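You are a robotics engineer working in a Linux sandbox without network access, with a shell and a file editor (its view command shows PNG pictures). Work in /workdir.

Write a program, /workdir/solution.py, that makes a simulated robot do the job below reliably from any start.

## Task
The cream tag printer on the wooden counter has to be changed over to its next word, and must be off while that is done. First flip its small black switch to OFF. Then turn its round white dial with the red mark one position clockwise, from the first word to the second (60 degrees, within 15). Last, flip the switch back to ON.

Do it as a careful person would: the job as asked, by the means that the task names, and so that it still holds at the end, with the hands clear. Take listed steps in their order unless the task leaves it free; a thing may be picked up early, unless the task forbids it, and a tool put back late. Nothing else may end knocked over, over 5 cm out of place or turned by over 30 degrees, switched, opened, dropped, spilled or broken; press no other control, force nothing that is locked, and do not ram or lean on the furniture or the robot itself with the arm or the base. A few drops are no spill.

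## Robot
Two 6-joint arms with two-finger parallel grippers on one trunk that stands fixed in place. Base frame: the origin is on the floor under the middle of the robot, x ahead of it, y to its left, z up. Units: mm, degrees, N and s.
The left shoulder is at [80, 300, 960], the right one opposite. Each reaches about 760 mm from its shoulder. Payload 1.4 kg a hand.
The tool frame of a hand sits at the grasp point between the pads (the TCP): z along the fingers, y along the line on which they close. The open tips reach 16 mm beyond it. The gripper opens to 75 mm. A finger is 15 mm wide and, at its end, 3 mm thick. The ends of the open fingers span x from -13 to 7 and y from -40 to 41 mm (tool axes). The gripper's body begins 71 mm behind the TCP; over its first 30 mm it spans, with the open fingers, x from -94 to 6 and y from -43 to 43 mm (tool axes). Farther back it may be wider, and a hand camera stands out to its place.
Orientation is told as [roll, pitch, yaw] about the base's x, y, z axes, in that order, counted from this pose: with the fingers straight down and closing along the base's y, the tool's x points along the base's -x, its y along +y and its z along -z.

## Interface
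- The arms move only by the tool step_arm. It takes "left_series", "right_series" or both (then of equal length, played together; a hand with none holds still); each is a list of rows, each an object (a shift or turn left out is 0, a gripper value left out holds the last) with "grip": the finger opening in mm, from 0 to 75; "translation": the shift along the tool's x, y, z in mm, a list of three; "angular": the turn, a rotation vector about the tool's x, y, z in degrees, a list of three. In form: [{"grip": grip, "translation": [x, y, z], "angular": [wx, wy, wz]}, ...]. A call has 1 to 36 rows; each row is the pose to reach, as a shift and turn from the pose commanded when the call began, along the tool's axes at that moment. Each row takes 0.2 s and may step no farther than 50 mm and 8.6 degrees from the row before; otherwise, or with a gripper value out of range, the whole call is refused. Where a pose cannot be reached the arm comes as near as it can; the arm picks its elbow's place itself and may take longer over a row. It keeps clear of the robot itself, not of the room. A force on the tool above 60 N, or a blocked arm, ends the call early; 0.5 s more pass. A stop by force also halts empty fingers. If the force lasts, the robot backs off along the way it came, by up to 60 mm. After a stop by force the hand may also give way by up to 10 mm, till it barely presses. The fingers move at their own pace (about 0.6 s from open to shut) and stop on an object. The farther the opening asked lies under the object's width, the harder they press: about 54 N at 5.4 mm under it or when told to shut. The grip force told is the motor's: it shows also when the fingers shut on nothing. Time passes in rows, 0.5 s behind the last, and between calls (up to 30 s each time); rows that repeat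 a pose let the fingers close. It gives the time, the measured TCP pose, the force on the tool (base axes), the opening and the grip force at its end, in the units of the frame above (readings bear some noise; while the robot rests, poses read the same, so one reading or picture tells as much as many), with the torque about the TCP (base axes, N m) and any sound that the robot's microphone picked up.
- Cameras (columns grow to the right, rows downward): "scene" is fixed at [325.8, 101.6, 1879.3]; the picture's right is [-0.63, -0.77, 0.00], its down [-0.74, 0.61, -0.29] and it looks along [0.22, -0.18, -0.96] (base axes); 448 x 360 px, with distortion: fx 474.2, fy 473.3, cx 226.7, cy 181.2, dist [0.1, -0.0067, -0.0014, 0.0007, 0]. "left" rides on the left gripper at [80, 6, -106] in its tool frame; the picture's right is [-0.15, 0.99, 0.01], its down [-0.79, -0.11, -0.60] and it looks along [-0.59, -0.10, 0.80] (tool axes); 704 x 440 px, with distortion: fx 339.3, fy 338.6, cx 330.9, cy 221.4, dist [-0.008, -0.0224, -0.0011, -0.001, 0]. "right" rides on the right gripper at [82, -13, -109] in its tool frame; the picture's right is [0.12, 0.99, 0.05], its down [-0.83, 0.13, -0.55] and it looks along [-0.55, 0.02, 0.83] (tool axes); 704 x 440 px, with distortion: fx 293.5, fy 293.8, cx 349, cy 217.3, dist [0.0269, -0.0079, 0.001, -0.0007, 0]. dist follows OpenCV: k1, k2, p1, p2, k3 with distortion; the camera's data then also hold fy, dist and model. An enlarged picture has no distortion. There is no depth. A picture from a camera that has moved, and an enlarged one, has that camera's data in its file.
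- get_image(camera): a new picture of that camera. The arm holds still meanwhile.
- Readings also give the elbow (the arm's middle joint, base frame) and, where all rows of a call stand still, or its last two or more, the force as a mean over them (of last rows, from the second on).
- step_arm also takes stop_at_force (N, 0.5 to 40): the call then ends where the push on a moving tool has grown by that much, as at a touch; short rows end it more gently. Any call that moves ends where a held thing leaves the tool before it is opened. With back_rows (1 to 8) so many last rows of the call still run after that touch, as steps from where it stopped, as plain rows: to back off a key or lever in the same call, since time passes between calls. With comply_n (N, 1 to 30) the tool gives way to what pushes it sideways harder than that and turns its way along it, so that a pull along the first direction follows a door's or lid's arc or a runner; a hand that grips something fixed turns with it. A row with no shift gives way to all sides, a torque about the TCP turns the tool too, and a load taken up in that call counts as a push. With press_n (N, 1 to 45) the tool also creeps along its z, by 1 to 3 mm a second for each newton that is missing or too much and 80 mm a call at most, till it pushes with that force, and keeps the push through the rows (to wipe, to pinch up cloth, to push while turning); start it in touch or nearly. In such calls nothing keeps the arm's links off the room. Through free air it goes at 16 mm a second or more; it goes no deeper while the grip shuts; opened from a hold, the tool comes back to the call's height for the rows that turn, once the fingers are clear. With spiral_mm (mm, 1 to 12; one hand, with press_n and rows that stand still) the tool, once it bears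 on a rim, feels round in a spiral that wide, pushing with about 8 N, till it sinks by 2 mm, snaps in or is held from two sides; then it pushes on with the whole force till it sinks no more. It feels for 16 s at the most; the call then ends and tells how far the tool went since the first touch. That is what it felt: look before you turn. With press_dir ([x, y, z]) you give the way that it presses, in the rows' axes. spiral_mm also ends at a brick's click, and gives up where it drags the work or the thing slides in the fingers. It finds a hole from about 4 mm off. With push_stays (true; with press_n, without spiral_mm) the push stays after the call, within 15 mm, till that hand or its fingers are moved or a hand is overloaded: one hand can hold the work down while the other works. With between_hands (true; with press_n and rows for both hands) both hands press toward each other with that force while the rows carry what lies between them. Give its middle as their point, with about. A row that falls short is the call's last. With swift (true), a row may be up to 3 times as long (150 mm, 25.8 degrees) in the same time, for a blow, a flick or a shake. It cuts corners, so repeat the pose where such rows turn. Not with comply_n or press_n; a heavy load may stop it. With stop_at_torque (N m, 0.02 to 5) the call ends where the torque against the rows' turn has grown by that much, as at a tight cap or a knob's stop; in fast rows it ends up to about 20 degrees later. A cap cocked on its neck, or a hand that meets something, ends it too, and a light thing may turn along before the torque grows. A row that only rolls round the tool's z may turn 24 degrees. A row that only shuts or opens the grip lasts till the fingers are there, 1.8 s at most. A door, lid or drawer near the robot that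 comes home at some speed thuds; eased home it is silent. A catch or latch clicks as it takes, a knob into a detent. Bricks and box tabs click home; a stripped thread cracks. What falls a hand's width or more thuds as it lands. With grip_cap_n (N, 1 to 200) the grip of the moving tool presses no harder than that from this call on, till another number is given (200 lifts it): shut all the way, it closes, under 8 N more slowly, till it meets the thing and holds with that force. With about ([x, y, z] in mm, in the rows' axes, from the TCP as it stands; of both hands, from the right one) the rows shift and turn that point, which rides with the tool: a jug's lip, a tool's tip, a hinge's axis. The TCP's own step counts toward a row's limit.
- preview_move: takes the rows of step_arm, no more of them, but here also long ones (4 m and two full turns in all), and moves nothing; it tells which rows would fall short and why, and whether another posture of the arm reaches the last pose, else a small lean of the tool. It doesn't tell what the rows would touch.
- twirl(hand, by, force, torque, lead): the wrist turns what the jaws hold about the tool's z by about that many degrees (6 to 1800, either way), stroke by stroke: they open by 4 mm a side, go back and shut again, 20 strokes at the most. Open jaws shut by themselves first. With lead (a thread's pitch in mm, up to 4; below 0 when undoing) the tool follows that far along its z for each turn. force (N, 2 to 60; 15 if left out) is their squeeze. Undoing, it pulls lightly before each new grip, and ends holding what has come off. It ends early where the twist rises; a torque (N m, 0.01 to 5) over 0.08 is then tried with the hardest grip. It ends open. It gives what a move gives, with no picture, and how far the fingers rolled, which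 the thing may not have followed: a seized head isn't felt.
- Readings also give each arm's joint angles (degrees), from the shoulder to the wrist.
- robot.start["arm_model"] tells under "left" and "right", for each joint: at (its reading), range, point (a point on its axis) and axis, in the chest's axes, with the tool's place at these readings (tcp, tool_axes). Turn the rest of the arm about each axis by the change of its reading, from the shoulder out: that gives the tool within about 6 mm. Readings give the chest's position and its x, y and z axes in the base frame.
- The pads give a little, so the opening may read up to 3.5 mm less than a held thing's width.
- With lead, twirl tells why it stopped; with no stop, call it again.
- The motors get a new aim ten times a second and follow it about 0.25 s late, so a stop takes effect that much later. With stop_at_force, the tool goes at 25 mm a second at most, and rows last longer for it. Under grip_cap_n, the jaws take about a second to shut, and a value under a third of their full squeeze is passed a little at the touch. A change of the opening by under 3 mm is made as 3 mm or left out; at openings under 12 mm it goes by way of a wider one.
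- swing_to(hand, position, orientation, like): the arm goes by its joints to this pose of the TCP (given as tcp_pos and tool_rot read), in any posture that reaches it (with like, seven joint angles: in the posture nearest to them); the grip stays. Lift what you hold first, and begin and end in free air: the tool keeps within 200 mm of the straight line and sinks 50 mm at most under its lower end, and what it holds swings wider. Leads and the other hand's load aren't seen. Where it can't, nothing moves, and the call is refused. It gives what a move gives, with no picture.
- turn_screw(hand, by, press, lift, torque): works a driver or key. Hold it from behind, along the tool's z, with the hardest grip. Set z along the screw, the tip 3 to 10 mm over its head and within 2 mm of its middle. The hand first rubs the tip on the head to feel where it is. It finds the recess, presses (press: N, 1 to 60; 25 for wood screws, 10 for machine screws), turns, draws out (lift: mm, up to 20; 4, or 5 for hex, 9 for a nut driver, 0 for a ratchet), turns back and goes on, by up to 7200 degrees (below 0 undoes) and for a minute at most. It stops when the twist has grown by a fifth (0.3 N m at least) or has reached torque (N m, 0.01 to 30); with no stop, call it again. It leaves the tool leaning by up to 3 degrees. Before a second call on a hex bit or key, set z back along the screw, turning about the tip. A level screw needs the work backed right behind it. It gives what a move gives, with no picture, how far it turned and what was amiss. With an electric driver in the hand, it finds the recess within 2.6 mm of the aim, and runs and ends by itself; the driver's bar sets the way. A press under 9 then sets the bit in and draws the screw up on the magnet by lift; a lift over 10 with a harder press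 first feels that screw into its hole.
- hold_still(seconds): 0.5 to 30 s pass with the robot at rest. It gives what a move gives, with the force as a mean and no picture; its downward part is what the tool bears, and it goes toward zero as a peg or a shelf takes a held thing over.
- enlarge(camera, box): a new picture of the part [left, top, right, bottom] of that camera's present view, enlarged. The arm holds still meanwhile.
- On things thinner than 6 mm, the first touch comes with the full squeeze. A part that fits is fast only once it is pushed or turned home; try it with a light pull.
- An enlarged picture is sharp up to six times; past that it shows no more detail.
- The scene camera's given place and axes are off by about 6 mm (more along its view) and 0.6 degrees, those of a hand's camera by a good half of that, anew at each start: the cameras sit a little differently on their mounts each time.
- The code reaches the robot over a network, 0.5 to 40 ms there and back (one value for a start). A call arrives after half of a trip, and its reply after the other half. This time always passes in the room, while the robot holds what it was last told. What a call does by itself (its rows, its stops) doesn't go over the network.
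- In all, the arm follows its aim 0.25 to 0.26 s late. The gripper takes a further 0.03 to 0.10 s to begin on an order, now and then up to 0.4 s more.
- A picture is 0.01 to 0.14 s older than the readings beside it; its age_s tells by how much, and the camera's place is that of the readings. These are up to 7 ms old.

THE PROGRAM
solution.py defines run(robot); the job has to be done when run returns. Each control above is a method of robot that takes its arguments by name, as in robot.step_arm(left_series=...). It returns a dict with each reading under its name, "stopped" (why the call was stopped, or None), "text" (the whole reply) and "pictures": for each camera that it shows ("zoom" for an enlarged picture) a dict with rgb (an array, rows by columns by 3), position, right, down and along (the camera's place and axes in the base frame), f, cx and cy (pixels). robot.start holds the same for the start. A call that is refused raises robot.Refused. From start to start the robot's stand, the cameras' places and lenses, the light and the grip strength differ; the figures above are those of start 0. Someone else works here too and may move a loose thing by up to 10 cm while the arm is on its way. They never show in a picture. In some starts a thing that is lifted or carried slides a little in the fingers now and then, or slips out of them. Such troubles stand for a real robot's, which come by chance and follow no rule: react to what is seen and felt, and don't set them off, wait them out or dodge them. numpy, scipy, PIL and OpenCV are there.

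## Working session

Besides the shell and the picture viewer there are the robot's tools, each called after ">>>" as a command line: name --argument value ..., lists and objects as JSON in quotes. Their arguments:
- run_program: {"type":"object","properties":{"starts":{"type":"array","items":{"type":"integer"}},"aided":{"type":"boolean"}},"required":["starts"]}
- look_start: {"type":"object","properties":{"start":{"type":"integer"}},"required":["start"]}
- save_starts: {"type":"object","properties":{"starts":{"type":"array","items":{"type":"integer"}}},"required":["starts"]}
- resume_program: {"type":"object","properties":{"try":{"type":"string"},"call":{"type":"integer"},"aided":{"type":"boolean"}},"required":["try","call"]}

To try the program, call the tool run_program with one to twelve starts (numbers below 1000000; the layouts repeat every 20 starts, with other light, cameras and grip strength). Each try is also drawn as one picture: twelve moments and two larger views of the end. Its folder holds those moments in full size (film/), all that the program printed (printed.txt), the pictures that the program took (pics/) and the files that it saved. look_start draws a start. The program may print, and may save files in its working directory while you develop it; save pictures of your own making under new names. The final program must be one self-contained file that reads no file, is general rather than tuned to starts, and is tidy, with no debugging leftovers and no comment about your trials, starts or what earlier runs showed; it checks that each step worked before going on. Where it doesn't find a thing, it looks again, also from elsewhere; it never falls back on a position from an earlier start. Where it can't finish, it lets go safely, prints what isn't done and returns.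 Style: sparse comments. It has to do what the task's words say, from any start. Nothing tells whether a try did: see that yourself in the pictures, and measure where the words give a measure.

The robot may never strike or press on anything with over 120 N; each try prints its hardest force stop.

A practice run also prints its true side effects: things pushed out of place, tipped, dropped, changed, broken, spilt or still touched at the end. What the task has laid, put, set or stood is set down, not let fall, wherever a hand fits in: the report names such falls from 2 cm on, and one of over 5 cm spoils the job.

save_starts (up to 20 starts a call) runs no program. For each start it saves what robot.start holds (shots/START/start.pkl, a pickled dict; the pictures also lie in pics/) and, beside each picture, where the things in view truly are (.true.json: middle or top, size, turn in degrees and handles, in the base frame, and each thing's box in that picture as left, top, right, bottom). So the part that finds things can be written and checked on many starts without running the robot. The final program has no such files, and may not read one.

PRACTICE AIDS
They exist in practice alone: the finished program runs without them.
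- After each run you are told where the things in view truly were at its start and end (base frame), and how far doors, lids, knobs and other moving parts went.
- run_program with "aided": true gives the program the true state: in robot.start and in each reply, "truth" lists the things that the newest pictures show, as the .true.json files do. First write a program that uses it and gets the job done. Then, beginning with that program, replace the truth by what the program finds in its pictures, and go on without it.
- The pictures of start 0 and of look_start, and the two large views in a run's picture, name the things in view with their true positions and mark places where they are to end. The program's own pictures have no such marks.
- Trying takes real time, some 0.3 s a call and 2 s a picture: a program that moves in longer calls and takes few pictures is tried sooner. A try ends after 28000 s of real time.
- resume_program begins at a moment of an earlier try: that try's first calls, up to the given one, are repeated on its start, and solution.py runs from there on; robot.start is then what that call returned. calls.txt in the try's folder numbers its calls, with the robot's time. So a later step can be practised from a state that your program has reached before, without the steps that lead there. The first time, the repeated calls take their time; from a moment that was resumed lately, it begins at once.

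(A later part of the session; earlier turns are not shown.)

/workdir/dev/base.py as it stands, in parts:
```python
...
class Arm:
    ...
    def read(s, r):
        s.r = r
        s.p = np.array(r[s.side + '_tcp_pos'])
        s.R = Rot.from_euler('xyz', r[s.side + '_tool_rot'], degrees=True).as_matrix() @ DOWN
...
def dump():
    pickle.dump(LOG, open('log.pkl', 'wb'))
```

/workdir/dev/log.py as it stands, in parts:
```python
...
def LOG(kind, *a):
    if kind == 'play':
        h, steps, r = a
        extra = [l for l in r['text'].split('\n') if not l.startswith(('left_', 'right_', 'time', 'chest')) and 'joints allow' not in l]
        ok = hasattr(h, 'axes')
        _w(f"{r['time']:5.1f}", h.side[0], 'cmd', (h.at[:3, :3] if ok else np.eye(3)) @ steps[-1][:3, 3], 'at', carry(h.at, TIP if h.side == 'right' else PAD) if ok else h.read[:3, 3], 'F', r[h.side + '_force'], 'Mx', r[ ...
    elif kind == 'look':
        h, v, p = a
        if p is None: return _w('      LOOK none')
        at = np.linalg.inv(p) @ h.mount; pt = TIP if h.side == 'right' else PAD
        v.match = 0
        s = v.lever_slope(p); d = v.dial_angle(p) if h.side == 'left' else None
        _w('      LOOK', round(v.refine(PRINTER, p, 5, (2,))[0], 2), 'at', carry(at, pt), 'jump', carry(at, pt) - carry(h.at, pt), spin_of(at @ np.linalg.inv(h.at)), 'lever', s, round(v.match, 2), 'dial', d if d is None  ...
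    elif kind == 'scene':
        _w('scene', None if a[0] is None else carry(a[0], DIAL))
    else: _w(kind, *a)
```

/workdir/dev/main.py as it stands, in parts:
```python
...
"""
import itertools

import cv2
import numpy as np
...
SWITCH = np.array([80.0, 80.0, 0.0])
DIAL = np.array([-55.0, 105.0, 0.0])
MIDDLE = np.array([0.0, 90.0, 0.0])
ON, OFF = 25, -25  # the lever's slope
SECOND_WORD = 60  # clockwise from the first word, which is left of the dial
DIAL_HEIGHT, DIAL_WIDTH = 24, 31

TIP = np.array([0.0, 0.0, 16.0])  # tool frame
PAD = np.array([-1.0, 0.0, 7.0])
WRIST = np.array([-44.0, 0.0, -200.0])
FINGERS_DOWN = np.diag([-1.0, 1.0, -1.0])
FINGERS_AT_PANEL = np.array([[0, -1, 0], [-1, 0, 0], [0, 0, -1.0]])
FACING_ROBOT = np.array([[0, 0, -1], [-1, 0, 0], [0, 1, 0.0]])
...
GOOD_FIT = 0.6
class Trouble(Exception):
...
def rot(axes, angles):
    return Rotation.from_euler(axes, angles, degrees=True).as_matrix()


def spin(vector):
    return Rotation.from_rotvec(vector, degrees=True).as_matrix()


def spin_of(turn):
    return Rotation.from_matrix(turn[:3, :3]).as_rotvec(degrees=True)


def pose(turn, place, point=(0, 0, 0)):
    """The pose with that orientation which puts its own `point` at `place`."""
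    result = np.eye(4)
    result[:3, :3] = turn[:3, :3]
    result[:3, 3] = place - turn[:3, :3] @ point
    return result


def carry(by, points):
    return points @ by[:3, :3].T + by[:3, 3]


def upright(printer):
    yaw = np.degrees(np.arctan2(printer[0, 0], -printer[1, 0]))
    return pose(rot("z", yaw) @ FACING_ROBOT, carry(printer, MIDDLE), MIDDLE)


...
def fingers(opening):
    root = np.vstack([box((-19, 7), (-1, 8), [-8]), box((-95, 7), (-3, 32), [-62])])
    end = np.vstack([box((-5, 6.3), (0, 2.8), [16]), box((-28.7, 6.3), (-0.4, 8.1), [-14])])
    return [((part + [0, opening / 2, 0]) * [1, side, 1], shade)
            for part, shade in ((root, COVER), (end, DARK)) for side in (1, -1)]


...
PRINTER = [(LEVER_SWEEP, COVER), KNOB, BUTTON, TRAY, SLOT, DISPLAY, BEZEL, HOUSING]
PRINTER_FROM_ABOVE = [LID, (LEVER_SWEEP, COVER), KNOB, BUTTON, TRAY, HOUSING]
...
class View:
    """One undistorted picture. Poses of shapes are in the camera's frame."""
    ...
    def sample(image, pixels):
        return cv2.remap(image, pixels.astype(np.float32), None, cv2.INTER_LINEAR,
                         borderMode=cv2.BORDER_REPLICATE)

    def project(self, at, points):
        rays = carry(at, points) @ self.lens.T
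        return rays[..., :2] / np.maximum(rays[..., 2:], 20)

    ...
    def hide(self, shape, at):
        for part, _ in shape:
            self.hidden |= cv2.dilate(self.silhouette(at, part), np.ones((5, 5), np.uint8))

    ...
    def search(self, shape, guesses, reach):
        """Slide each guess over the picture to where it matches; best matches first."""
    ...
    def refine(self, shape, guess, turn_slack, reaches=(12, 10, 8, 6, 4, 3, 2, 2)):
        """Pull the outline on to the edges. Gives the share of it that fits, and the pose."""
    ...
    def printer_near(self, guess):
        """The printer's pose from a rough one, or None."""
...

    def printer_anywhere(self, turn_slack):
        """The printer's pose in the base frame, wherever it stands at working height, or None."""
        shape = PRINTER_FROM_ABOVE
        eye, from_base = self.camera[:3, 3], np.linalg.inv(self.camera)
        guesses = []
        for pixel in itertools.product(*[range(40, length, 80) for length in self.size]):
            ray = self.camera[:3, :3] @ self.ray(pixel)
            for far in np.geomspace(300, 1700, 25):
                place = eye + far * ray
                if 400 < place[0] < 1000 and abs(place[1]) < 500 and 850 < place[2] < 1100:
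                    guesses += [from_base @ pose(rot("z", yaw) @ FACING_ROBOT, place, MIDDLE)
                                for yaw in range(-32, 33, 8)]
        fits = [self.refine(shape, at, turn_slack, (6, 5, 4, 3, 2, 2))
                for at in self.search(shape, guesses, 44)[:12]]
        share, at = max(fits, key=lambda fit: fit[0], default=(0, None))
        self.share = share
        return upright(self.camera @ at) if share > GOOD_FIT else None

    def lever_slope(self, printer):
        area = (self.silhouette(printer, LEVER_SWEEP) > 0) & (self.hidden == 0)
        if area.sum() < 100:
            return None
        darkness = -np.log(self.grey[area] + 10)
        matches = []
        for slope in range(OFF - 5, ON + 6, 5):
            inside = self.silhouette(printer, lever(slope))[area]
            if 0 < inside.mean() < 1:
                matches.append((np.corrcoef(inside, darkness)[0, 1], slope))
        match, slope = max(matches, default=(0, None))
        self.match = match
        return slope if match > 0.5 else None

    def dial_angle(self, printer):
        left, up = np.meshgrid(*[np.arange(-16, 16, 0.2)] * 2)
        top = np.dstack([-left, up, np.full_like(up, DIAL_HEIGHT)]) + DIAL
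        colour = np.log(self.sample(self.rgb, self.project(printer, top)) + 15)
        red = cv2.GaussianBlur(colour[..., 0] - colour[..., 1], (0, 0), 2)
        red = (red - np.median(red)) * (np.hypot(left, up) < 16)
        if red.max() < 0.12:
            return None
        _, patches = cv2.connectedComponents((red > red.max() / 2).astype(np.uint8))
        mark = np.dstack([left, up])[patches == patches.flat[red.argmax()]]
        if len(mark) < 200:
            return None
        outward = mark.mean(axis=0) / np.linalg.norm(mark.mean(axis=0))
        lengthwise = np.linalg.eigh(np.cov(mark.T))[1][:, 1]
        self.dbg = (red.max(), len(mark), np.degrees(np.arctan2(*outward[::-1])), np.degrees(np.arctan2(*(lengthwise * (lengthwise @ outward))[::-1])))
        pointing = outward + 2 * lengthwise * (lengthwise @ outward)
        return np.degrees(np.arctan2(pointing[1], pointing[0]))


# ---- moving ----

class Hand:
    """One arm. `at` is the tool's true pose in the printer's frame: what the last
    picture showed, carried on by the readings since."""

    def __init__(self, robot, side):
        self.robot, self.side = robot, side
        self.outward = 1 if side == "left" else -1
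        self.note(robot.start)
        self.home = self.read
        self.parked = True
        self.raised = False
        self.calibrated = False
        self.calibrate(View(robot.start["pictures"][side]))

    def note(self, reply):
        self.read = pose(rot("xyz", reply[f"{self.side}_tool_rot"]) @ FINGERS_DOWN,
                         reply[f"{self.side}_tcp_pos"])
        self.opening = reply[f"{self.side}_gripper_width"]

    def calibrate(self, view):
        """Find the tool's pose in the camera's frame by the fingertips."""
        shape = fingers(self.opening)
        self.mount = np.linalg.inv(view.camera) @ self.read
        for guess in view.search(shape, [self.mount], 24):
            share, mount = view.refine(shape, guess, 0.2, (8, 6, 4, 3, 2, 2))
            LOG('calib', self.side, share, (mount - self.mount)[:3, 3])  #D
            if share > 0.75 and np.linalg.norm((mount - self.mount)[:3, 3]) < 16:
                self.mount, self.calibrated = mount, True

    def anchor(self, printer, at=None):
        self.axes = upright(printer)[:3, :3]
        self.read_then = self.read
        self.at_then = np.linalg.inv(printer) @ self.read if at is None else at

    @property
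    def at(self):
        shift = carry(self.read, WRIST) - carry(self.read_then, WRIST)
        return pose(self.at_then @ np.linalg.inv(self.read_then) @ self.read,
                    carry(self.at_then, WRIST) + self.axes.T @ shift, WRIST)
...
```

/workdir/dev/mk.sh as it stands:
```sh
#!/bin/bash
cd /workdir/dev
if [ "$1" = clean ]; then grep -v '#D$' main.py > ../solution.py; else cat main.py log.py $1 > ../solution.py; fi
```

```bash
cd /workdir; cut -c1-170 runs/005_start0/trace.txt | sed 's/  */ /g'; sed 's/  */ /g' runs/005_start1/trace.txt | tail -22 | cut -c1-150
```

```text
calib left 1.0 [ 0.6 -3.2 -0.2]
calib right 1.0 [ 0.2 -1.1 5.1]
scene [727.6 63.8 993.6]
 2.4 r cmd [ -0.4 0.8 -120. ] at [ 397. -295.7 1004.9] F [-8.6, -0.5, -4.5] Mx 0.02 w 75.0 j6 -0.2 
 6.6 r cmd [-60.7 -31.7 -39.2] at [ 458.3 -330.2 1046.3] F [0.0, -1.4, 2.9] Mx -0.01 w 75.0 j6 89.6 
 9.3 r cmd [-294.8 -53.9 -128.9] at [ 29. 132.7 122.8] F [-7.3, -4.5, -0.6] Mx 0.05 w 75.0 j6 96.0 
 LOOK 0.84 at [ 35.6 126.3 114.3] jump [ 6.6 -6.3 -8.4] [-1.7 1.6 4.8] lever 25 0.78 dial None
 11.1 r cmd [ 45.9 -20.5 -21.5] at [ 78.2 110. 92.9] F [-3.3, -1.6, 2.5] Mx -0.11 w 0.0 j6 98.6 
 LOOK 0.94 at [ 75.3 111.2 92.7] jump [-2.9 1.2 -0.3] [-0.6 -0.1 -0.4] lever 25 0.78 dial None
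 12.2 r cmd [ 5.3 -5.7 -21.4] at [80.5 99.5 73.1] F [-7.0, -1.4, 2.0] Mx 0.0 w 0.0 j6 98.2 
 13.1 r cmd [ -0.8 6.1 -17.1] at [ 77.9 110.1 56. ] F [-3.8, -1.5, 1.9] Mx 0.06 w 0.0 j6 97.9 
 13.8 r cmd [ 2.2 -4.3 -11.9] at [ 81.5 105.5 43.4] F [-9.0, -2.5, 0.5] Mx 0.04 w 0.0 j6 97.7 
 LOOK 0.85 at [ 80.4 104. 42.9] jump [-1.2 -1.5 -0.5] [ 0.3 0.2 -0.1] lever 25 0.78 dial None
 14.7 r cmd [-0.7 1.7 -7.1] at [ 79. 106.3 36.7] F [-7.9, -2.5, -1.2] Mx 0.06 w 0.0 j6 97.4 
 LOOK 0.83 at [ 79.3 106.3 36.4] jump [ 0.3 0.1 -0.3] [ 0.3 -0. -0. ] lever 25 0.8 dial None
 15.7 r cmd [ 0.6 -0.5 -8.1] at [ 79.6 106.3 28.2] F [-8.2, -3.3, 0.2] Mx 0.03 w 0.0 j6 97.5 
 16.6 r cmd [ 0.4 -0.4 -7.5] at [ 79.5 107.1 21. ] F [-6.8, -1.7, 0.5] Mx 0.05 w 0.0 j6 97.5 
 17.6 r cmd [ 0.7 -1.2 -8. ] at [ 80.4 105.6 11.9] F [-7.9, -1.9, 0.9] Mx -0.01 w 0.0 j6 97.4 
 LOOK 0.79 at [ 78.6 105.4 12.4] jump [-1.9 -0.1 0.5] [-0.3 -0.5 -0.1] lever 25 0.81 dial None
 18.4 r cmd [ 1.7 -3.9 0.7] at [ 81.2 104. 11.5] F [-0.6, 0.9, 0.9] Mx -0.03 w 0.0 j6 97.4 
 LOOK 0.79 at [ 81.3 103.7 11.5] jump [ 0.1 -0.3 0. ] [-0.1 0. 0.1] lever 25 0.8 dial None
 19.3 r cmd [-1. -4. 1.6] at [ 80.8 101.1 12. ] F [0.1, 0.6, 1.8] Mx -0.05 w 0.0 j6 97.5 
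 LOOK 0.78 at [ 81.4 101.3 11.9] jump [ 0.6 0.2 -0.2] [-0. -0. -0.] lever 25 0.8 dial None
 20.1 r cmd [-1.1 -4. 1.3] at [81.8 97.2 13. ] F [-0.1, -0.2, 1.3] Mx -0.08 w 0.0 j6 97.5 
 LOOK 0.74 at [81.8 97.4 13.1] jump [0. 0.3 0.1] [-0.2 0.5 0.1] lever 30 0.82 dial None
 20.9 r cmd [-1.5 -4.1 0. ] at [79.2 95.8 13.3] F [0.3, -0.2, 1.7] Mx -0.04 w 0.0 j6 97.5 
 LOOK 0.75 at [81.7 95.8 12.6] jump [ 2.5 -0. -0.6] [-0.1 -0.2 -0.1] lever 30 0.82 dial None
 21.8 r cmd [-1.4 -4.1 0.5] at [80.8 95.7 12.5] F [4.2, 1.7, 2.4] Mx -0.08 w 0.0 j6 97.5 
 LOOK 0.76 at [81.5 95.6 12. ] jump [ 0.6 -0.1 -0.5] [ 0.2 -0.3 -0. ] lever 30 0.82 dial None
 22.7 r cmd [-1.2 -4.1 1.1] at [80.5 95. 11.5] F [0.5, -0.9, 1.8] Mx -0.03 w 0.0 j6 97.6 
 LOOK 0.77 at [81.1 95.4 11.5] jump [0.6 0.4 0.1] [ 0. -0.1 -0.1] lever 25 0.82 dial None
 23.5 r cmd [-0.8 -4. 1.6] at [80.8 95.2 11.9] F [2.5, 1.0, 2.1] Mx -0.05 w 0.0 j6 97.6 
 LOOK 0.79 at [81.1 95.1 11.8] jump [ 0.4 -0.1 -0.1] [-0. -0.1 -0. ] lever 25 0.83 dial None
 24.4 r cmd [-0.9 -4. 1.4] at [80.9 92.5 13.4] F [1.5, -0.6, 1.9] Mx -0.01 w 0.0 j6 97.7 
 LOOK 0.79 at [81.2 92.7 13. ] jump [ 0.3 0.2 -0.4] [ 0. -0.1 0.1] lever 20 0.83 dial None
 25.2 r cmd [-0.9 -4.1 0.2] at [78.4 83.1 13.9] F [0.1, 0.3, 2.9] Mx 0.03 w 0.0 j6 97.7 heard: click ('heard', 'click')
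 LOOK 0.81 at [78.3 83.1 14.1] jump [-0.1 0. 0.2] [-0.2 0.2 0.1] lever -20 0.82 dial None
 26.1 r cmd [ 2. -3.9 -0.9] at [78.6 80.2 14.1] F [-0.1, -0.3, 2.2] Mx -0.01 w 0.0 j6 97.7 
 LOOK 0.82 at [78.3 80.4 14.3] jump [-0.3 0.2 0.2] [ 0.1 0. -0. ] lever -20 0.84 dial None
 27.1 r cmd [-1.1 14.3 -0.6] at [78.3 81.3 14. ] F [-4.2, -1.9, -1.8] Mx -0.05 w 0.0 j6 97.7 
 28.6 r cmd [ 0.1 3.7 40.8] at [79.7 66.4 56. ] F [8.5, 1.9, -1.7] Mx 0.0 w 0.0 j6 97.9 
 LOOK 0.91 at [80.4 65. 56.7] jump [ 0.7 -1.4 0.7] [-0.2 0.4 0.1] lever -30 0.8 dial None
 31.1 r cmd [-3.5 46.9 72. ] at [ 78.7 113.7 129.6] F [4.4, 0.5, -0.8] Mx -0.01 w 0.0 j6 98.4 
 33.6 r cmd [216.3 29.2 175.1] at [309.5 148.7 279.5] F [3.5, 1.0, 1.6] Mx 0.04 w 74.3 j6 90.5 
scene [726.6 64. 995.2]
 35.8 l cmd [ -0.4 0.8 -120. ] at [ 397.9 300. 1008.1] F [-6.3, -0.2, -2.9] Mx 0.03 w 75.0 j6 -0.3 
 39.9 l cmd [-59.3 30.3 -36.9] at [ 456.6 329.2 1046.5] F [-1.6, 1.2, 3.8] Mx 0.01 w 75.0 j6 89.4 
 42.8 l cmd [335.8 64.2 -89.1] at [-13.2 138.9 133.4] F [-6.9, 4.1, 1.3] Mx 0.01 w 75.0 j6 102.3 
 LOOK 0.83 at [ -7.4 145. 128.4] jump [ 5.8 6.1 -5. ] [ 0. 2. -2.3] lever -25 0.57 dial -0.1
 44.5 l cmd [-47.9 -39. -29.4] at [-51.2 106.4 98.9] F [-1.1, 0.3, 1.7] Mx 0.09 w 75.0 j6 104.0 
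 LOOK 0.82 at [-48.9 107.1 100.1] jump [2.2 0.7 1.2] [-0.3 0.1 0. ] lever None 0 dial 0.3
 45.5 l cmd [ -6. -1.8 -20.1] at [-56.3 104.7 83. ] F [-4.8, 1.3, 2.3] Mx 0.0 w 75.0 j6 104.2 
 46.4 l cmd [ 1.3 0.2 -18.1] at [-53.7 105.9 64.8] F [-4.7, 1.5, 2.0] Mx -0.01 w 75.0 j6 104.2 
 47.1 l cmd [ -1.4 -1. -11.8] at [-54.4 103.5 53.5] F [-8.6, 2.7, 3.3] Mx 0.02 w 75.0 j6 104.6 
 LOOK 0.74 at [-54.4 103.8 53.9] jump [-0. 0.3 0.4] [ 0.4 -0.5 -0. ] lever None 0 dial 0.8
 48.0 l cmd [-0.5 1.2 -8.9] at [-55. 105.6 44.9] F [-6.7, 3.9, 3.0] Mx -0.07 w 75.0 j6 104.5 
 LOOK 0.73 at [-55.2 105. 44.3] jump [-0.3 -0.7 -0.6] [-0. -0.1 0. ] lever None 0 dial 0.7
 49.0 l cmd [ 0.3 -0. -9.3] at [-53.6 105.5 35.1] F [-9.2, 3.1, 3.2] Mx -0.03 w 75.0 j6 104.6 
 50.2 l cmd [ -1.5 -0.5 -10.1] at [-55.9 105.5 24.4] F [-8.2, 2.5, 1.8] Mx 0.0 w 75.0 j6 104.6 
 51.1 l cmd [ 0.9 -0.4 -9.3] at [-55. 104.6 15.1] F [-5.9, 0.9, 1.4] Mx -0.03 w 75.0 j6 104.5 
 LOOK 0.63 at [-54.7 104.2 15.4] jump [ 0.3 -0.3 0.3] [-0.1 0.5 0.1] lever None 0 dial 0.4
 57.1 l cmd [0. 0. 0.] at [-55.1 105.2 15.1] F [-4.8, 1.6, 1.5] Mx -0.06 w 30.8 j6 104.6 
 LOOK 0.7 at [-55.3 104.5 15. ] jump [-0.2 -0.7 -0.1] [ 0.4 -0.3 -0.1] lever None 0 dial -0.7
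 63.4 l cmd [ 1. -2.2 0.5] at [-55.1 104.7 13.8] F [-4.9, 2.6, 1.0] Mx 0.08 w 30.8 j6 48.1 heard: click ('heard', 'click')
 LOOK 0.83 at [-55.4 105.4 15. ] jump [-0.3 0.7 1.1] [-0.3 0. -0. ] lever None 0 dial 59.7
 65.5 l cmd [0. 0. 0.] at [-57. 106.2 14.4] F [0.6, 0.7, -0.6] Mx 0.01 w 75.0 j6 48.1 
 LOOK 0.8 at [-55.3 105.6 14.2] jump [ 1.7 -0.6 -0.2] [-0.2 -0. -0. ] lever None 0 dial 59.8
 67.3 l cmd [ 0.8 12.1 49.1] at [-56.5 97.2 60.7] F [7.1, -2.9, -1.0] Mx 0.12 w 75.0 j6 48.2 
 LOOK 0.8 at [-58.4 97. 59.4] jump [-1.9 -0.2 -1.3] [-0.2 0. -0.1] lever None 0.01 dial 59.3
 68.2 l cmd [0. 0. 4.3] at [-59.2 97.1 63.9] F [3.1, -1.4, -0.9] Mx 0.02 w 75.0 j6 48.2 
 70.5 l cmd [ 1.4 43.8 75.4] at [-57.7 149.5 139.4] F [5.3, -2.3, -0.8] Mx -0.03 w 75.0 j6 48.9 
 73.2 l cmd [-210.4 -179. 117.3] at [-341.2 160.7 238.4] F [1.0, -2.3, 1.7] Mx 0.01 w 75.0 j6 89.6 
scene [728.3 63.6 992.8]
 76.7 r cmd [-289.7 -56.6 -132.8] at [ 33. 136.8 127.1] F [-6.6, -5.3, -0.2] Mx 0.03 w 74.3 j6 95.1 
 LOOK 0.87 at [ 40.4 129.2 118.2] jump [ 7.5 -7.6 -8.9] [-1.7 1.8 4.8] lever -25 0.79 dial None
 78.7 r cmd [ 41. -80. -23.3] at [77.3 54.2 90.4] F [0.6, 1.9, 1.4] Mx -0.12 w 0.0 j6 98.6 
 LOOK 0.92 at [74.5 55. 89.8] jump [-2.8 0.9 -0.6] [-0.5 -0.1 -0.2] lever -30 0.83 dial None
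 79.8 r cmd [ 6.3 -5.3 -18.5] at [80.9 44.8 73.8] F [-8.6, -1.9, 2.8] Mx -0.02 w 0.0 j6 98.4 
 80.7 r cmd [ -1.2 4.8 -17.8] at [79.2 54.7 54.4] F [-9.3, -2.7, 1.2] Mx 0.07 w 0.0 j6 97.9 
 81.4 r cmd [ 0.9 -5. -10.3] at [80.4 48.2 44.9] F [-7.0, -1.3, 1.7] Mx 0.02 w 0.0 j6 97.8 
 LOOK 0.89 at [78.7 48.7 44.9] jump [-1.7 0.5 0. ] [-0.4 -0.1 -0.3] lever -30 0.8 dial None
 82.3 r cmd [ 1.3 0.9 -8.8] at [78.6 49.8 35.7] F [-8.4, -2.4, 2.1] Mx 0.1 w 0.0 j6 97.3 
 LOOK 0.86 at [78.5 48.9 35.9] jump [-0.1 -0.9 0.2] [-0. -0. -0.2] lever -30 0.8 dial None
 83.4 r cmd [ 1.4 0.9 -7.6] at [80.2 51.8 27.8] F [-3.3, -0.8, -0.4] Mx 0.07 w 0.0 j6 97.3 
 84.3 r cmd [-0.1 -2. -7.1] at [79.4 49.8 20.9] F [-6.1, -1.3, 1.9] Mx 0.04 w 0.0 j6 97.0 
 85.2 r cmd [ 0.6 -0.1 -8. ] at [81.9 49.8 12.9] F [-5.1, -1.7, 0.6] Mx 0.03 w 0.0 j6 97.0 
 LOOK 0.84 at [80.9 50.1 12.8] jump [-1.1 0.2 -0.1] [-0.3 -0.1 -0. ] lever -30 0.8 dial None
 86.1 r cmd [-1.1 3.9 -0. ] at [79.9 47.8 13.1] F [-8.3, -3.1, 1.2] Mx 0.08 w 0.0 j6 97.0 
 LOOK 0.84 at [80.8 47.3 12.6] jump [ 0.9 -0.5 -0.5] [0.1 0. 0.1] lever -30 0.79 dial None
 86.9 r cmd [-1.1 3.9 0.2] at [81.5 47. 12.4] F [3.2, 1.4, -1.9] Mx 0.07 w 0.0 j6 97.0 
 LOOK 0.84 at [80.9 46.2 12.7] jump [-0.6 -0.8 0.2] [-0. 0.1 0. ] lever -30 0.81 dial None
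 87.8 r cmd [-1.2 3.9 0.1] at [80.2 43.7 13.6] F [-1.0, -0.2, -1.7] Mx 0.01 w 0.0 j6 97.0 
 LOOK 0.84 at [81.1 43.6 13.4] jump [ 0.9 -0.1 -0.3] [0. 0. 0.1] lever -30 0.79 dial None
 88.6 r cmd [-1.4 3.9 -0.6] at [80.5 43.3 13.3] F [-0.4, -0.3, -1.7] Mx 0.02 w 0.0 j6 97.0 
 LOOK 0.84 at [81. 43. 13.3] jump [ 0.5 -0.3 -0.1] [-0. -0.1 -0. ] lever -30 0.79 dial None
 89.5 r cmd [-1.3 3.9 -0.5] at [80.2 46.2 12.7] F [-5.0, -1.4, -1.9] Mx 0.02 w 0.0 j6 97.0 
 LOOK 0.84 at [81. 45.6 13. ] jump [ 0.8 -0.6 0.3] [-0.1 0. -0.1] lever -30 0.8 dial None
 90.3 r cmd [-1.2 3.9 -0.2] at [80.5 49.6 12.7] F [-0.2, -0.5, -3.3] Mx 0.02 w 0.0 j6 97.0 
 LOOK 0.82 at [80.6 49.8 12.4] jump [ 0.1 0.2 -0.3] [-0.1 -0.2 -0.1] lever -30 0.82 dial None
 91.2 r cmd [-0.9 4. 0.4] at [80.2 56. 12.2] F [3.0, 0.6, -3.5] Mx 0.03 w 0.0 j6 97.0 
 LOOK 0.81 at [80.7 56.2 12. ] jump [ 0.5 0.2 -0.2] [ 0.2 -0. 0.1] lever -30 0.82 dial None
 92.0 r cmd [-1. 4. 0.8] at [80.8 59.1 12.9] F [2.6, -0.4, -2.3] Mx 0.04 w 0.0 j6 97.0 
 LOOK 0.81 at [80.7 59. 12.6] jump [-0.1 -0.1 -0.4] [0. 0. 0.1] lever -30 0.83 dial None
 92.8 r cmd [-1. 3.9 0.2] at [80.5 59.7 13.6] F [3.9, 0.2, -2.3] Mx 0.04 w 0.0 j6 97.0 
 LOOK 0.8 at [80.5 59.5 13.7] jump [-0.1 -0.3 0. ] [-0.1 0.1 0. ] lever -30 0.83 dial None
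 93.7 r cmd [-0.8 3.9 -0.9] at [80.4 59.5 13.9] F [-0.4, -1.9, -3.7] Mx 0.06 w 0.0 j6 97.0 
 LOOK 0.77 at [80.4 59.4 13.9] jump [-0. -0.1 0. ] [ 0.1 -0.1 -0. ] lever -30 0.84 dial None
 94.5 r cmd [-0.7 3.9 -1.1] at [80.8 60. 14.1] F [0.1, -0.5, -4.1] Mx 0.08 w 0.0 j6 97.0 
 LOOK 0.76 at [80.3 59.7 14.3] jump [-0.4 -0.3 0.2] [-0.1 -0. -0. ] lever -30 0.83 dial None
 95.4 r cmd [-0.6 3.9 -1.6] at [80.6 59.3 14.3] F [-2.4, -1.8, -3.4] Mx 0.11 w 0.0 j6 97.0 
 LOOK 0.78 at [80.3 59.4 14.4] jump [-0.3 0.2 0.1] [0. 0.1 0. ] lever -30 0.82 dial None
 96.3 r cmd [-0.6 3.9 -1.6] at [80.4 59.3 14.3] F [-7.9, -3.1, -2.9] Mx 0.1 w 0.0 j6 97.0 
 LOOK 0.78 at [80.4 59.3 14.3] jump [ 0. -0. 0.] [0.1 0.1 0. ] lever -30 0.84 dial None
 97.1 r cmd [-0.7 3.9 -1.5] at [80.6 59.5 14.1] F [-3.0, -0.9, -4.0] Mx 0.11 w 0.0 j6 97.0 
 LOOK 0.78 at [80.4 58.8 14.3] jump [-0.3 -0.6 0.2] [-0.1 0.1 0. ] lever -30 0.81 dial None
 98.0 r cmd [-0.7 3.9 -1.5] at [80.5 58.7 14.2] F [-2.8, -1.7, -3.5] Mx 0.1 w 0.0 j6 97.0 
 LOOK 0.78 at [80.4 58.6 14.3] jump [-0.2 -0.1 0.1] [-0.1 -0. -0. ] lever -30 0.82 dial None
 98.8 r cmd [-0.7 3.9 -1.6] at [80.5 58.7 14.3] F [-3.6, -2.7, -4.1] Mx 0.1 w 0.0 j6 97.0 
 LOOK 0.77 at [80.4 58.4 14.3] jump [-0.1 -0.3 -0. ] [-0. 0.1 0.1] lever -30 0.81 dial None
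 99.7 r cmd [-0.7 3.9 -1.6] at [80.6 58.5 14.4] F [-3.7, -2.2, -4.6] Mx 0.05 w 0.0 j6 97.0 
 LOOK 0.77 at [80.5 58.2 14.3] jump [-0.2 -0.2 -0. ] [ 0.1 -0. 0. ] lever -30 0.83 dial None
100.5 r cmd [-0.8 3.9 -1.6] at [80.7 58.2 14.5] F [-4.8, -3.0, -4.4] Mx 0.07 w 0.0 j6 96.8 
 LOOK 0.78 at [80.5 58.2 14.6] jump [-0.3 -0. 0.1] [-0.1 0.1 -0.1] lever -30 0.79 dial None
102.5 r cmd [ 3.1 -63.6 -4.1] at [75.6 50.2 -1.2] F [-12.6, -4.9, 3.1] Mx -0.02 w 0.0 j6 96.7 
104.2 r cmd [ 0.5 3.1 56.1] at [72.4 36.7 50.5] F [8.3, 2.6, -3.0] Mx -0.09 w 0.0 j6 97.1 
 LOOK 0.91 at [73.2 39.1 54.8] jump [0.8 2.4 4.2] [ 0.2 -1.2 0.1] lever -30 0.81 dial None
 LOOK 0.82 at [81.2 59.7 14. ] jump [ 1. 0.2 -0.3] [-0. -0. -0.] lever -30 0.81 dial None
 98.1 r cmd [-1.5 3.8 -1.3] at [81.3 60.1 14. ] F [-0.4, -1.0, -2.8] Mx 0.09 w 0.0 j6 98.8 
 LOOK 0.82 at [81.2 59.7 14.1] jump [-0.1 -0.4 0. ] [-0. -0. -0.] lever -30 0.82 dial None
 99.0 r cmd [-1.5 3.8 -1.4] at [81.1 59.8 14.1] F [4.0, 2.2, -2.8] Mx 0.01 w 0.0 j6 98.8 
 LOOK 0.83 at [81.1 59.2 13.9] jump [-0. -0.6 -0.2] [0. 0.1 0. ] lever -30 0.82 dial None
 99.8 r cmd [-1.5 3.8 -1.2] at [81.1 59. 13.9] F [-3.1, -2.3, -3.2] Mx 0.12 w 0.0 j6 98.8 
 LOOK 0.82 at [81.1 59.1 13.9] jump [0.1 0.1 0.1] [ 0. -0. 0.] lever -30 0.81 dial None
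100.7 r cmd [-1.5 3.8 -1.2] at [81.2 59.1 13.8] F [-2.6, -1.8, -3.3] Mx 0.03 w 0.0 j6 98.8 
 LOOK 0.85 at [81.1 58.9 13.9] jump [-0.1 -0.2 0.1] [-0.1 -0. -0. ] lever -30 0.81 dial None
101.5 r cmd [-1.5 3.8 -1.2] at [81.4 58.8 14. ] F [-4.1, -1.8, -3.4] Mx 0.14 w 0.0 j6 98.8 
 LOOK 0.82 at [81.1 58.8 14. ] jump [-0.3 -0. 0. ] [ 0. -0. 0.1] lever -30 0.81 dial None
102.3 r cmd [-1.5 3.8 -1.3] at [81.2 58.9 14. ] F [-6.2, -2.3, -2.6] Mx 0.1 w 0.0 j6 98.8 
 LOOK 0.8 at [81.1 58.8 14.2] jump [-0.1 -0.2 0.2] [-0. -0.1 0. ] lever -30 0.8 dial None
103.1 r cmd [-1.5 3.8 -1.5] at [81.2 59.3 14.2] F [-4.3, -1.9, -4.1] Mx 0.13 w 0.0 j6 98.8 
 LOOK 0.79 at [81.2 58.8 14.4] jump [ 0. -0.4 0.3] [-0. 0.1 -0. ] lever -30 0.8 dial None
103.9 r cmd [-1.5 3.7 -1.7] at [81.4 58.7 14.6] F [-6.8, -4.1, -3.7] Mx 0.12 w 0.0 j6 98.7 
 LOOK 0.81 at [81.2 58.9 14.6] jump [-0.2 0.2 -0. ] [0. 0.1 0.1] lever -30 0.82 dial None
104.7 r cmd [-1.6 3.7 -1.9] at [81. 59.9 15. ] F [-6.6, -2.7, -4.0] Mx 0.15 w 0.0 j6 98.6 
 LOOK 0.77 at [81.3 59.3 15.1] jump [ 0.2 -0.6 0.1] [-0.1 -0. 0. ] lever -30 0.82 dial None
106.8 r cmd [ 2.8 -62.6 -2.6] at [71.9 49.6 -0.4] F [-7.6, -3.6, 2.2] Mx -0.09 w 0.0 j6 98.5 
108.5 r cmd [ 0.9 4. 55.2] at [68.8 38.5 52.3] F [9.1, 3.3, -2.4] Mx -0.09 w 0.0 j6 98.9 
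 LOOK 0.87 at [69.6 41. 54.3] jump [0.9 2.5 2. ] [ 0.2 -0.4 0.2] lever -30 0.8 dial None
```

```bash
cd /workdir; python3 -c "
import glob,cv2,numpy as np
r=sorted(glob.glob('runs/005_start0/pics/*_right.png'));l=sorted(glob.glob('runs/005_start0/pics/*_left.png'))
fs=[r[12],r[15],r[-12],r[-2],l[-5],l[-4],l[-3],l[-2],l[-1]]
ims=[cv2.putText(cv2.imread(f)[:360,60:660].copy(),f[-13:],(5,20),0,.6,(0,255,255),2) for f in fs]
cv2.imwrite('dev/a.png',np.vstack([np.hstack(ims[i*3:i*3+3]) for i in range(3)]))"
```

```text
(no output)
```

View /workdir/dev/a.png

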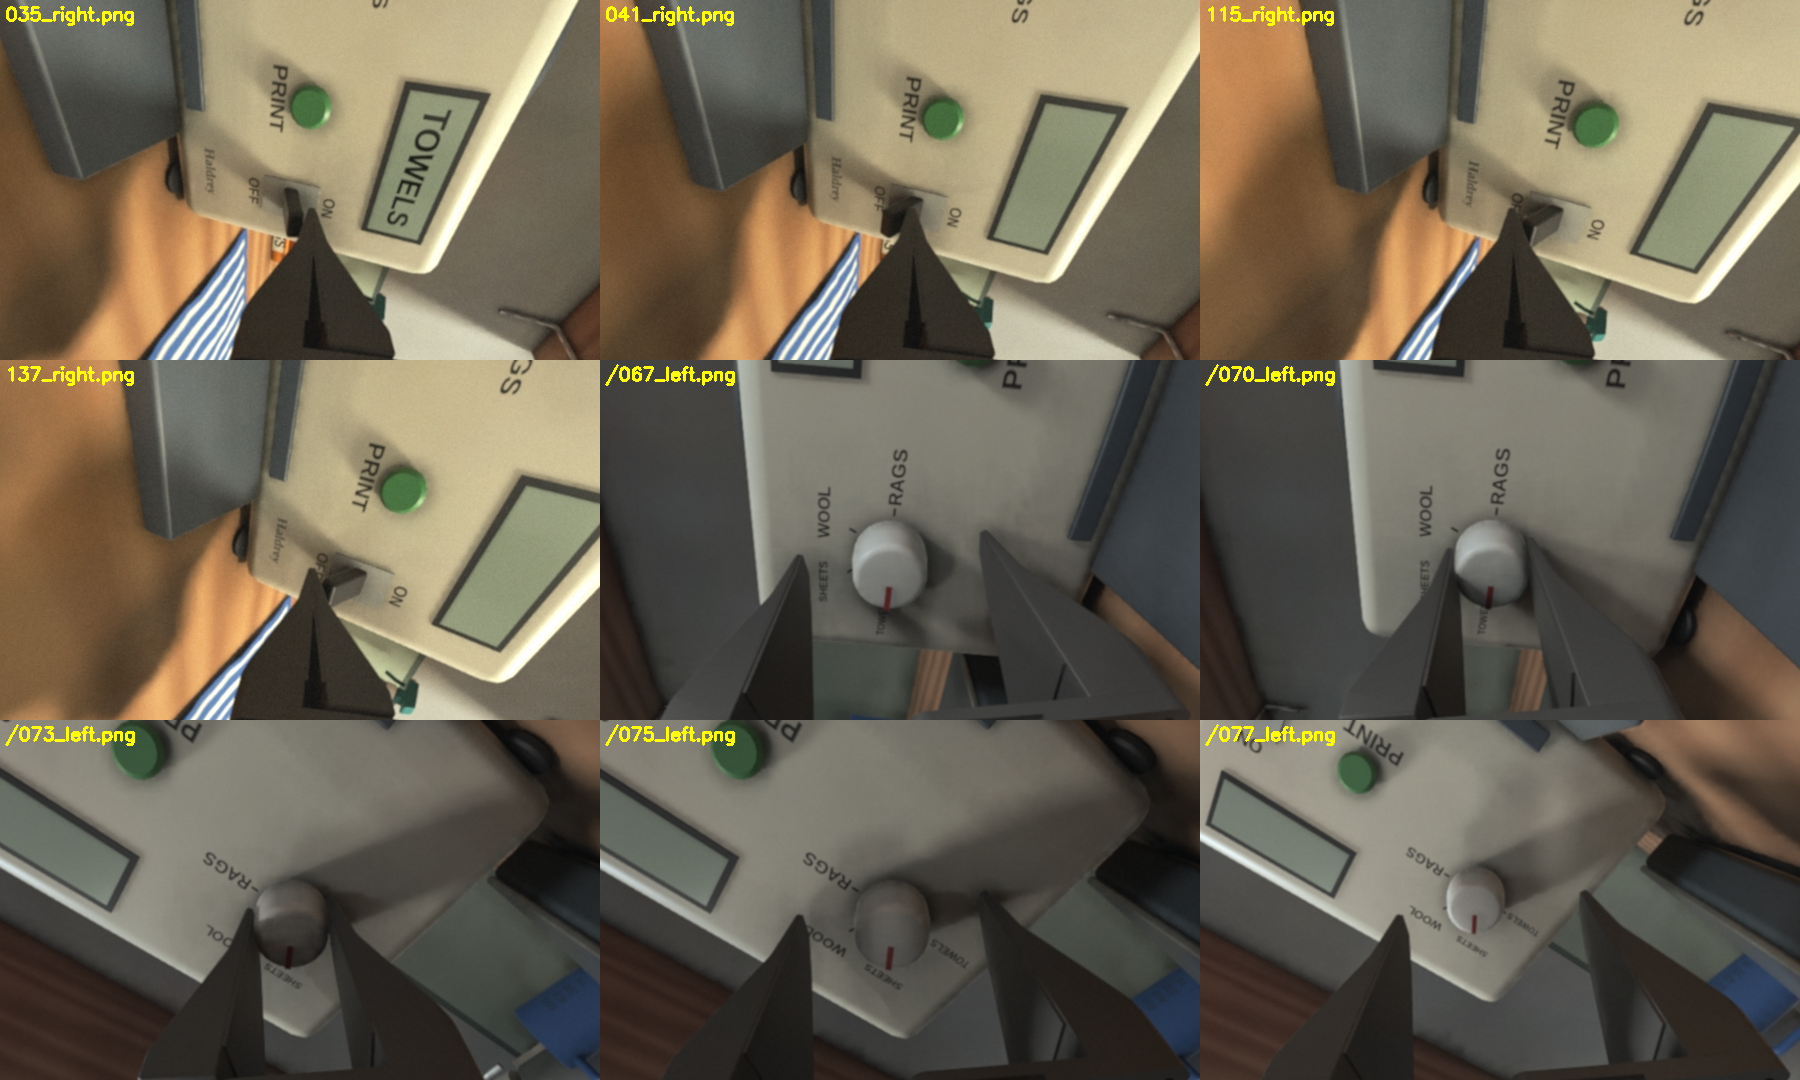

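```bash
cd /workdir/dev; python3 - <<'E'
s=open('main.py').read()
def sub(a,b):
    global s
    assert s.count(a)==1,(s.count(a),a)
    s=s.replace(a,b)
a=s.index('    def printer_anywhere');b=s.index('    def lever_slope')
s=s[:a]+'''    def candidates(self, shape):
        """Likely poses of the printer, wherever it stands within reach."""
        eye, from_base = self.camera[:3, 3], np.linalg.inv(self.camera)
        guesses = []
        for pixel in itertools.product(*[range(40, length, 80) for length in self.size]):
            ray = self.camera[:3, :3] @ self.ray(pixel)
            for far in np.geomspace(220, 1700, 30):
                place = eye + far * ray
                if 450 < place[0] < 1000 and abs(place[1]) < 500 and 850 < place[2] < 1100:
                    guesses += [from_base @ pose(rot("z", yaw) @ FACING_ROBOT, place, MIDDLE)
                                for yaw in range(-32, 33, 8)]
        return self.search(shape, guesses, 44)

'''+s[b:]
sub('''    def dial_angle(self, printer):
''','''    def shows_word(self, printer):
        """Whether the display has writing on it (it is blank when off); None if out of sight."""
        x, y = np.meshgrid(np.arange(19, 82.0), np.arange(129, 148.0))
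        pixels = self.project(printer, np.dstack([x, y, np.full_like(x, 1.5)]))
        seen = ((pixels > 0) & (pixels < self.size)).all(axis=2)
        grey = self.sample(self.grey, pixels)[seen & (self.sample(self.hidden, pixels) == 0)]
        if len(grey) < x.size / 3:
            return None
        self.ink = np.percentile(grey, 10) / np.percentile(grey, 60)  #D
        return np.percentile(grey, 10) < 0.8 * np.percentile(grey, 60)

    def switch_is(self, printer, state):
        slope = self.lever_slope(printer)
        return slope is not None and slope / state > 0.5 and self.shows_word(printer) == (state == ON)

    def dial_angle(self, printer):
''')
a=s.index('# ---- moving ----')
s=s[:a]+'''# ---- moving ----

def aim(roll, dip=0):
    """Fingers at the panel and dipped. Roll counts clockwise from the camera being under them."""
    return rot("x", -dip) @ FINGERS_AT_PANEL @ rot("z", roll)


class Hand:
    """One arm. `read` and `command` are poses of the tool in the base frame. `at` is its true
    pose in the printer's frame: what the last picture showed, carried on by the readings."""

    def __init__(self, robot, side):
        self.robot, self.side = robot, side
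        self.outward = 1 if side == "left" else -1
        self.note(robot.start)
        self.command = self.read
        self.rest = pose(FACING_ROBOT @ aim(-90 * self.outward),
                         self.read[:3, 3] + [60, 30 * self.outward, 160])
        self.raised = self.at_panel = self.calibrated = False
        self.calibrate(View(robot.start["pictures"][side]))

    def note(self, reply):
        self.read = pose(rot("xyz", reply[f"{self.side}_tool_rot"]) @ FINGERS_DOWN,
                         reply[f"{self.side}_tcp_pos"])
        self.opening = reply[f"{self.side}_gripper_width"]

    def calibrate(self, view):
        """Find the tool's pose in the camera's frame by the fingertips."""
        shape = fingers(self.opening)
        self.mount = np.linalg.inv(view.camera) @ self.read
        for guess in view.search(shape, [self.mount], 24):
            share, mount = view.refine(shape, guess, 0.2, (8, 6, 4, 3, 2, 2))
            LOG('calib', self.side, share, (mount - self.mount)[:3, 3])  #D
            if share > 0.75 and np.linalg.norm((mount - self.mount)[:3, 3]) < 20:
                self.mount, self.calibrated = mount, True

    def anchor(self, printer, at):
        self.axes = upright(printer)[:3, :3]
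        self.read_then, self.at_then = self.read, at

    @property
    def at(self):
        shift = carry(self.read, WRIST) - carry(self.read_then, WRIST)
        return pose(self.at_then @ np.linalg.inv(self.read_then) @ self.read,
                    carry(self.at_then, WRIST) + self.axes.T @ shift, WRIST)

    def reading_for(self, goal):
        shift = carry(goal, WRIST) - carry(self.at, WRIST)
        return pose(self.read @ np.linalg.inv(self.at) @ goal,
                    carry(self.read, WRIST) + self.axes @ shift, WRIST)

    def command_for(self, goal):
        """The command leads the goal by as much as the soft arm trails it now."""
        reading = self.reading_for(goal)
        return pose(self.command @ np.linalg.inv(self.read) @ reading,
                    (reading + self.command - self.read)[:3, 3])

    def play(self, commands, grip=None, **options):
        steps = [np.linalg.inv(self.command) @ command for command in commands]
        rows = [{"translation": step[:3, 3].tolist(), "angular": spin_of(step).tolist()}
                for step in steps]
        if grip is not None:
            rows = [dict(row, grip=grip) for row in rows]
        reply = self.robot.step_arm(**{f"{self.side}_series": rows}, **options)
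        self.note(reply)
        self.command = self.read if reply["stopped"] else commands[-1]
        LOG('play', self, steps, reply)  #D
        if reply["stopped"]:
            raise Trouble(f"the {self.side} arm was stopped: {reply['stopped']}")
        return reply

    def travel(self, command, pace=30, grip=None):
        way = np.linalg.inv(self.command) @ command
        shift, turn = way[:3, 3], spin_of(way)
        rows = min(36, int(max(np.linalg.norm(shift) / pace, np.linalg.norm(turn) / 7)) + 1)
        return self.play([self.command @ pose(spin(turn * k), shift * k)
                          for k in np.arange(1, rows + 1) / rows], grip)

    def go(self, goal, pace=10, grip=None):
        return self.travel(self.command_for(goal), pace, grip)

    def set_grip(self, opening, **options):
        self.play([self.command] * 3, opening, **options)

    def view(self):
        view = View(self.robot.get_image(camera=self.side)["pictures"][self.side])
        if not self.calibrated and self.opening > 60:
            self.calibrate(view)
        view.hide(fingers(self.opening), self.mount)
        return view

    def look(self):
        """Fix the hand's pose by a new picture; gives the picture and the printer's pose in it."""
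        for _ in range(2):
            view = self.view()
            printer = view.printer_near(self.mount @ np.linalg.inv(self.at))
            LOG('look', self, view, printer)  #D
            if printer is not None:
                self.anchor(view.camera @ printer, np.linalg.inv(printer) @ self.mount)
                return view, printer
        raise Trouble(f"the {self.side} camera doesn't find the panel")

    def lift(self):
        if not self.raised:
            self.travel(pose(self.read, [*self.read[:2, 3], self.rest[2, 3] - 40]))
            self.travel(self.rest)
            self.raised = True

    def face(self, printer, turn, x):
        """Come before the panel, far enough off for the readings' error, and look at it."""
        self.lift()
        self.anchor(printer, np.linalg.inv(printer) @ self.read)
        self.at_panel = True
        for place in ([x, 135, 160], [x - 50, 155, 190], [x + 50, 155, 190]):
            self.travel(self.reading_for(pose(turn, place)), grip=OPEN)
            with suppress(Trouble):
                seen = self.look()
                if self.calibrated:
                    return seen
        raise Trouble(f"the {self.side} camera doesn't find the panel and the fingers")

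    def approach(self, turn, point, place, clear, grip):
        """Bring a point of the tool straight in to a place, lined up by the depth `clear`.

        Corrections are blended into forward steps, which keeps the joints' friction on one side.
        """
        for more in (55, 35, 20, 8, 0):
            self.go(pose(turn, [*place[:2], clear + more], point), 12, grip)
            if more in (55, 8):
                self.look()
        self.line_up(turn, point, [*place[:2], clear], LEEWAY + 1, 100)
        for depth in np.linspace(clear, place[2], 4)[1:]:
            self.go(pose(turn, [*place[:2], depth], point), 5)
        return self.line_up(turn, point, place, LEEWAY, 12)

    def line_up(self, turn, point, place, leeway, most):
        for _ in range(5):
            seen = self.look()
            miss = abs(carry(self.at, point) - place)
            if (miss < leeway).all():
                return seen
            if miss.max() > most:
                break
            for _ in range(8):
                self.go(pose(turn, place, point), 5)
                if (abs(carry(self.at, point) - place) < 0.6 * leeway).all():
                    break
        raise Trouble(f"the {self.side} hand doesn't line up with its control")

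    def relax(self):
        self.travel(self.reading_for(pose(self.at, self.at[:3, 3] + [0, 0, 2])), 15)

    def back_off(self, depth, rise):
        x, y, z = carry(self.at, TIP)
        if z < depth - 10:
            self.travel(self.reading_for(pose(self.at, [x, y + rise, depth], TIP)), 12)

    def withdraw(self):
        if self.at_panel:
            if carry(self.at, TIP)[2] < 35:
                self.relax()
                if self.opening > 10:
                    self.set_grip(OPEN)
            self.back_off(55, 10)
            self.back_off(130, 45)
        self.lift()
        self.travel(self.rest, grip=OPEN)
        self.at_panel = False


# ---- the job ----

def find_printer(hand):
    """The printer's rough pose in the base frame, by the scene camera or else the hand's."""
    for _ in range(2):
        view = View(hand.robot.get_image(camera="scene")["pictures"]["scene"])
        fits = [view.refine(PRINTER_FROM_ABOVE, guess, 1, (6, 5, 4, 3, 2, 2))
                for guess in view.candidates(PRINTER_FROM_ABOVE)[:12]]
        share, printer = max(fits, key=lambda fit: fit[0], default=(0, None))
        LOG('scene', upright(view.camera @ printer), share)  #D
        if share > GOOD_FIT:
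            return upright(view.camera @ printer)
        hand.lift()
    for yaw in (35, 15, 55):
        turn = rot("z", -yaw * hand.outward) @ FACING_ROBOT @ aim(-90 * hand.outward, 10)
        hand.travel(pose(turn, hand.rest[:3, 3] + [0, -180 * hand.outward, 0]))
        view = hand.view()
        for guess in view.candidates(PRINTER)[:3]:
            printer = view.printer_near(guess)
            LOG('lookout', yaw, printer is not None and carry(view.camera @ printer, DIAL))  #D
            if printer is not None:
                return upright(view.camera @ printer)
    raise Trouble("the printer isn't found")


def flip_switch(hand, state):
    """Push the lever's end down with the shut fingertips, or up with the lower finger's pad."""
    if state == OFF:
        turn, grip, start, end = aim(90, 15), 0, 105, 80
    else:
        turn, grip, start, end = aim(90), 60, 87, 112
    way = np.sign(end - start)
    view, printer = hand.face(find_printer(hand), turn, 30)
    if view.switch_is(printer, state):
        return
    hand.approach(turn, TIP, [SWITCH[0], start, 11], 36, grip)
    # Each step adds to the push. The tips ease outward, as the lever's end does on its arc.
    for step in range(1, 21):
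        height = carry(hand.at, TIP)[1]
        reply = hand.go(pose(turn, [SWITCH[0], height + 6 * way, min(11 + step / 2, 16)], TIP))
        to_go = (end - carry(hand.at, TIP)[1]) * way
        if to_go < (12 if "click" in (reply.get("heard") or "") else 3):
            break
    hand.relax()
    hand.back_off(70, 10)
    view, printer = hand.look()
    if not view.switch_is(printer, state):
        raise Trouble("the switch isn't seen to have gone over")


def turn_dial(hand, word):
    """Take the dial by its sides and turn it about its own axis."""
    turn = aim(-103) @ rot("y", 8)  # the lean keeps the camera off the counter as the hand turns
    hand.face(find_printer(hand), turn, -10)
    view, printer = hand.approach(turn, PAD, DIAL + [0, 0, 16], 45, OPEN)
    angle = view.dial_angle(printer)
    if angle is None:
        raise Trouble("the dial's mark isn't seen")
    if abs(word - angle) < DIAL_LEEWAY:
        return
    hand.set_grip(0, grip_cap_n=30)
    if abs(hand.opening - DIAL_WIDTH) > 5:
        raise Trouble("the fingers don't hold the dial")
    sweep = np.linspace(0, np.clip(word - angle, -10, 65), 13)[1:]
    hand.play([hand.command_for(pose(rot("z", -by), DIAL, DIAL) @ hand.at) for by in sweep])
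    hand.relax()
    hand.set_grip(OPEN)
    hand.back_off(55, 15)
    view, printer = hand.look()
    angle = view.dial_angle(printer)
    if angle is None or abs(word - angle) > DIAL_LEEWAY:
        raise Trouble("the dial's mark isn't seen at the second word")


def attempt(action, hand, *arguments):
    try:
        action(hand, *arguments)
    except (Trouble, hand.robot.Refused) as trouble:
        print(f"Trouble: {trouble}.")
        return False
    return True


def run(robot):
    left, right = Hand(robot, "left"), Hand(robot, "right")
    steps = [("switch to OFF", flip_switch, right, OFF),
             ("dial to the second word", turn_dial, left, SECOND_WORD),
             ("switch back to ON", flip_switch, right, ON)]
    failures = 0
    while steps and failures < 4:
        name, action, hand, goal = steps[0]
        if attempt(action, hand, goal):
            print(f"Done: {name}.")
            steps, failures = steps[1:], 0
        else:
            failures += 1
        if not any(attempt(Hand.withdraw, hand) for _ in range(3)):
            print(f"Not done: the {hand.side} hand isn't drawn clear.")
            break
    for name, *_ in steps:
        print(f"Not done: {name}.")
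'''
sub("import itertools\n","import itertools\nfrom contextlib import suppress\n")
sub("DIAL_HEIGHT, DIAL_WIDTH = 24, 31\n","DIAL_HEIGHT, DIAL_WIDTH = 24, 31\nDIAL_LEEWAY = 8\nLEEWAY = np.array([2.5, 3.0, 2.0])  # of the fingers at a control\n")
sub("TIP = np","OPEN = 75\nTIP = np")
open('main.py','w').write(s)
s=open('log.py').read()
sub("carry(a[0], DIAL))","carry(a[0], DIAL), round(a[1], 2))")
sub("'dial', d if","'word', v.shows_word(p), round(float(getattr(v, 'ink', 0)), 2), 'dial', d if")
sub("'F', r[","'lag', (h.axes.T if ok else np.eye(3)) @ (h.command - h.read)[:3, 3], round(np.linalg.norm(spin_of(h.command @ np.linalg.inv(h.read))), 1), 'F', r[")
sub("        if p is None: return","        import pickle; pickle.dump((h.side, v.rgb.round().astype('u1'), v.lens, np.packbits(v.hidden), p, h.mount @ np.linalg.inv(h.at), carry(h.at, TIP)), open('looks.pkl', 'ab'))\n        if p is None: return")
open('log.py','w').write(s)
E
./mk.sh
```

```text
(no output)
```

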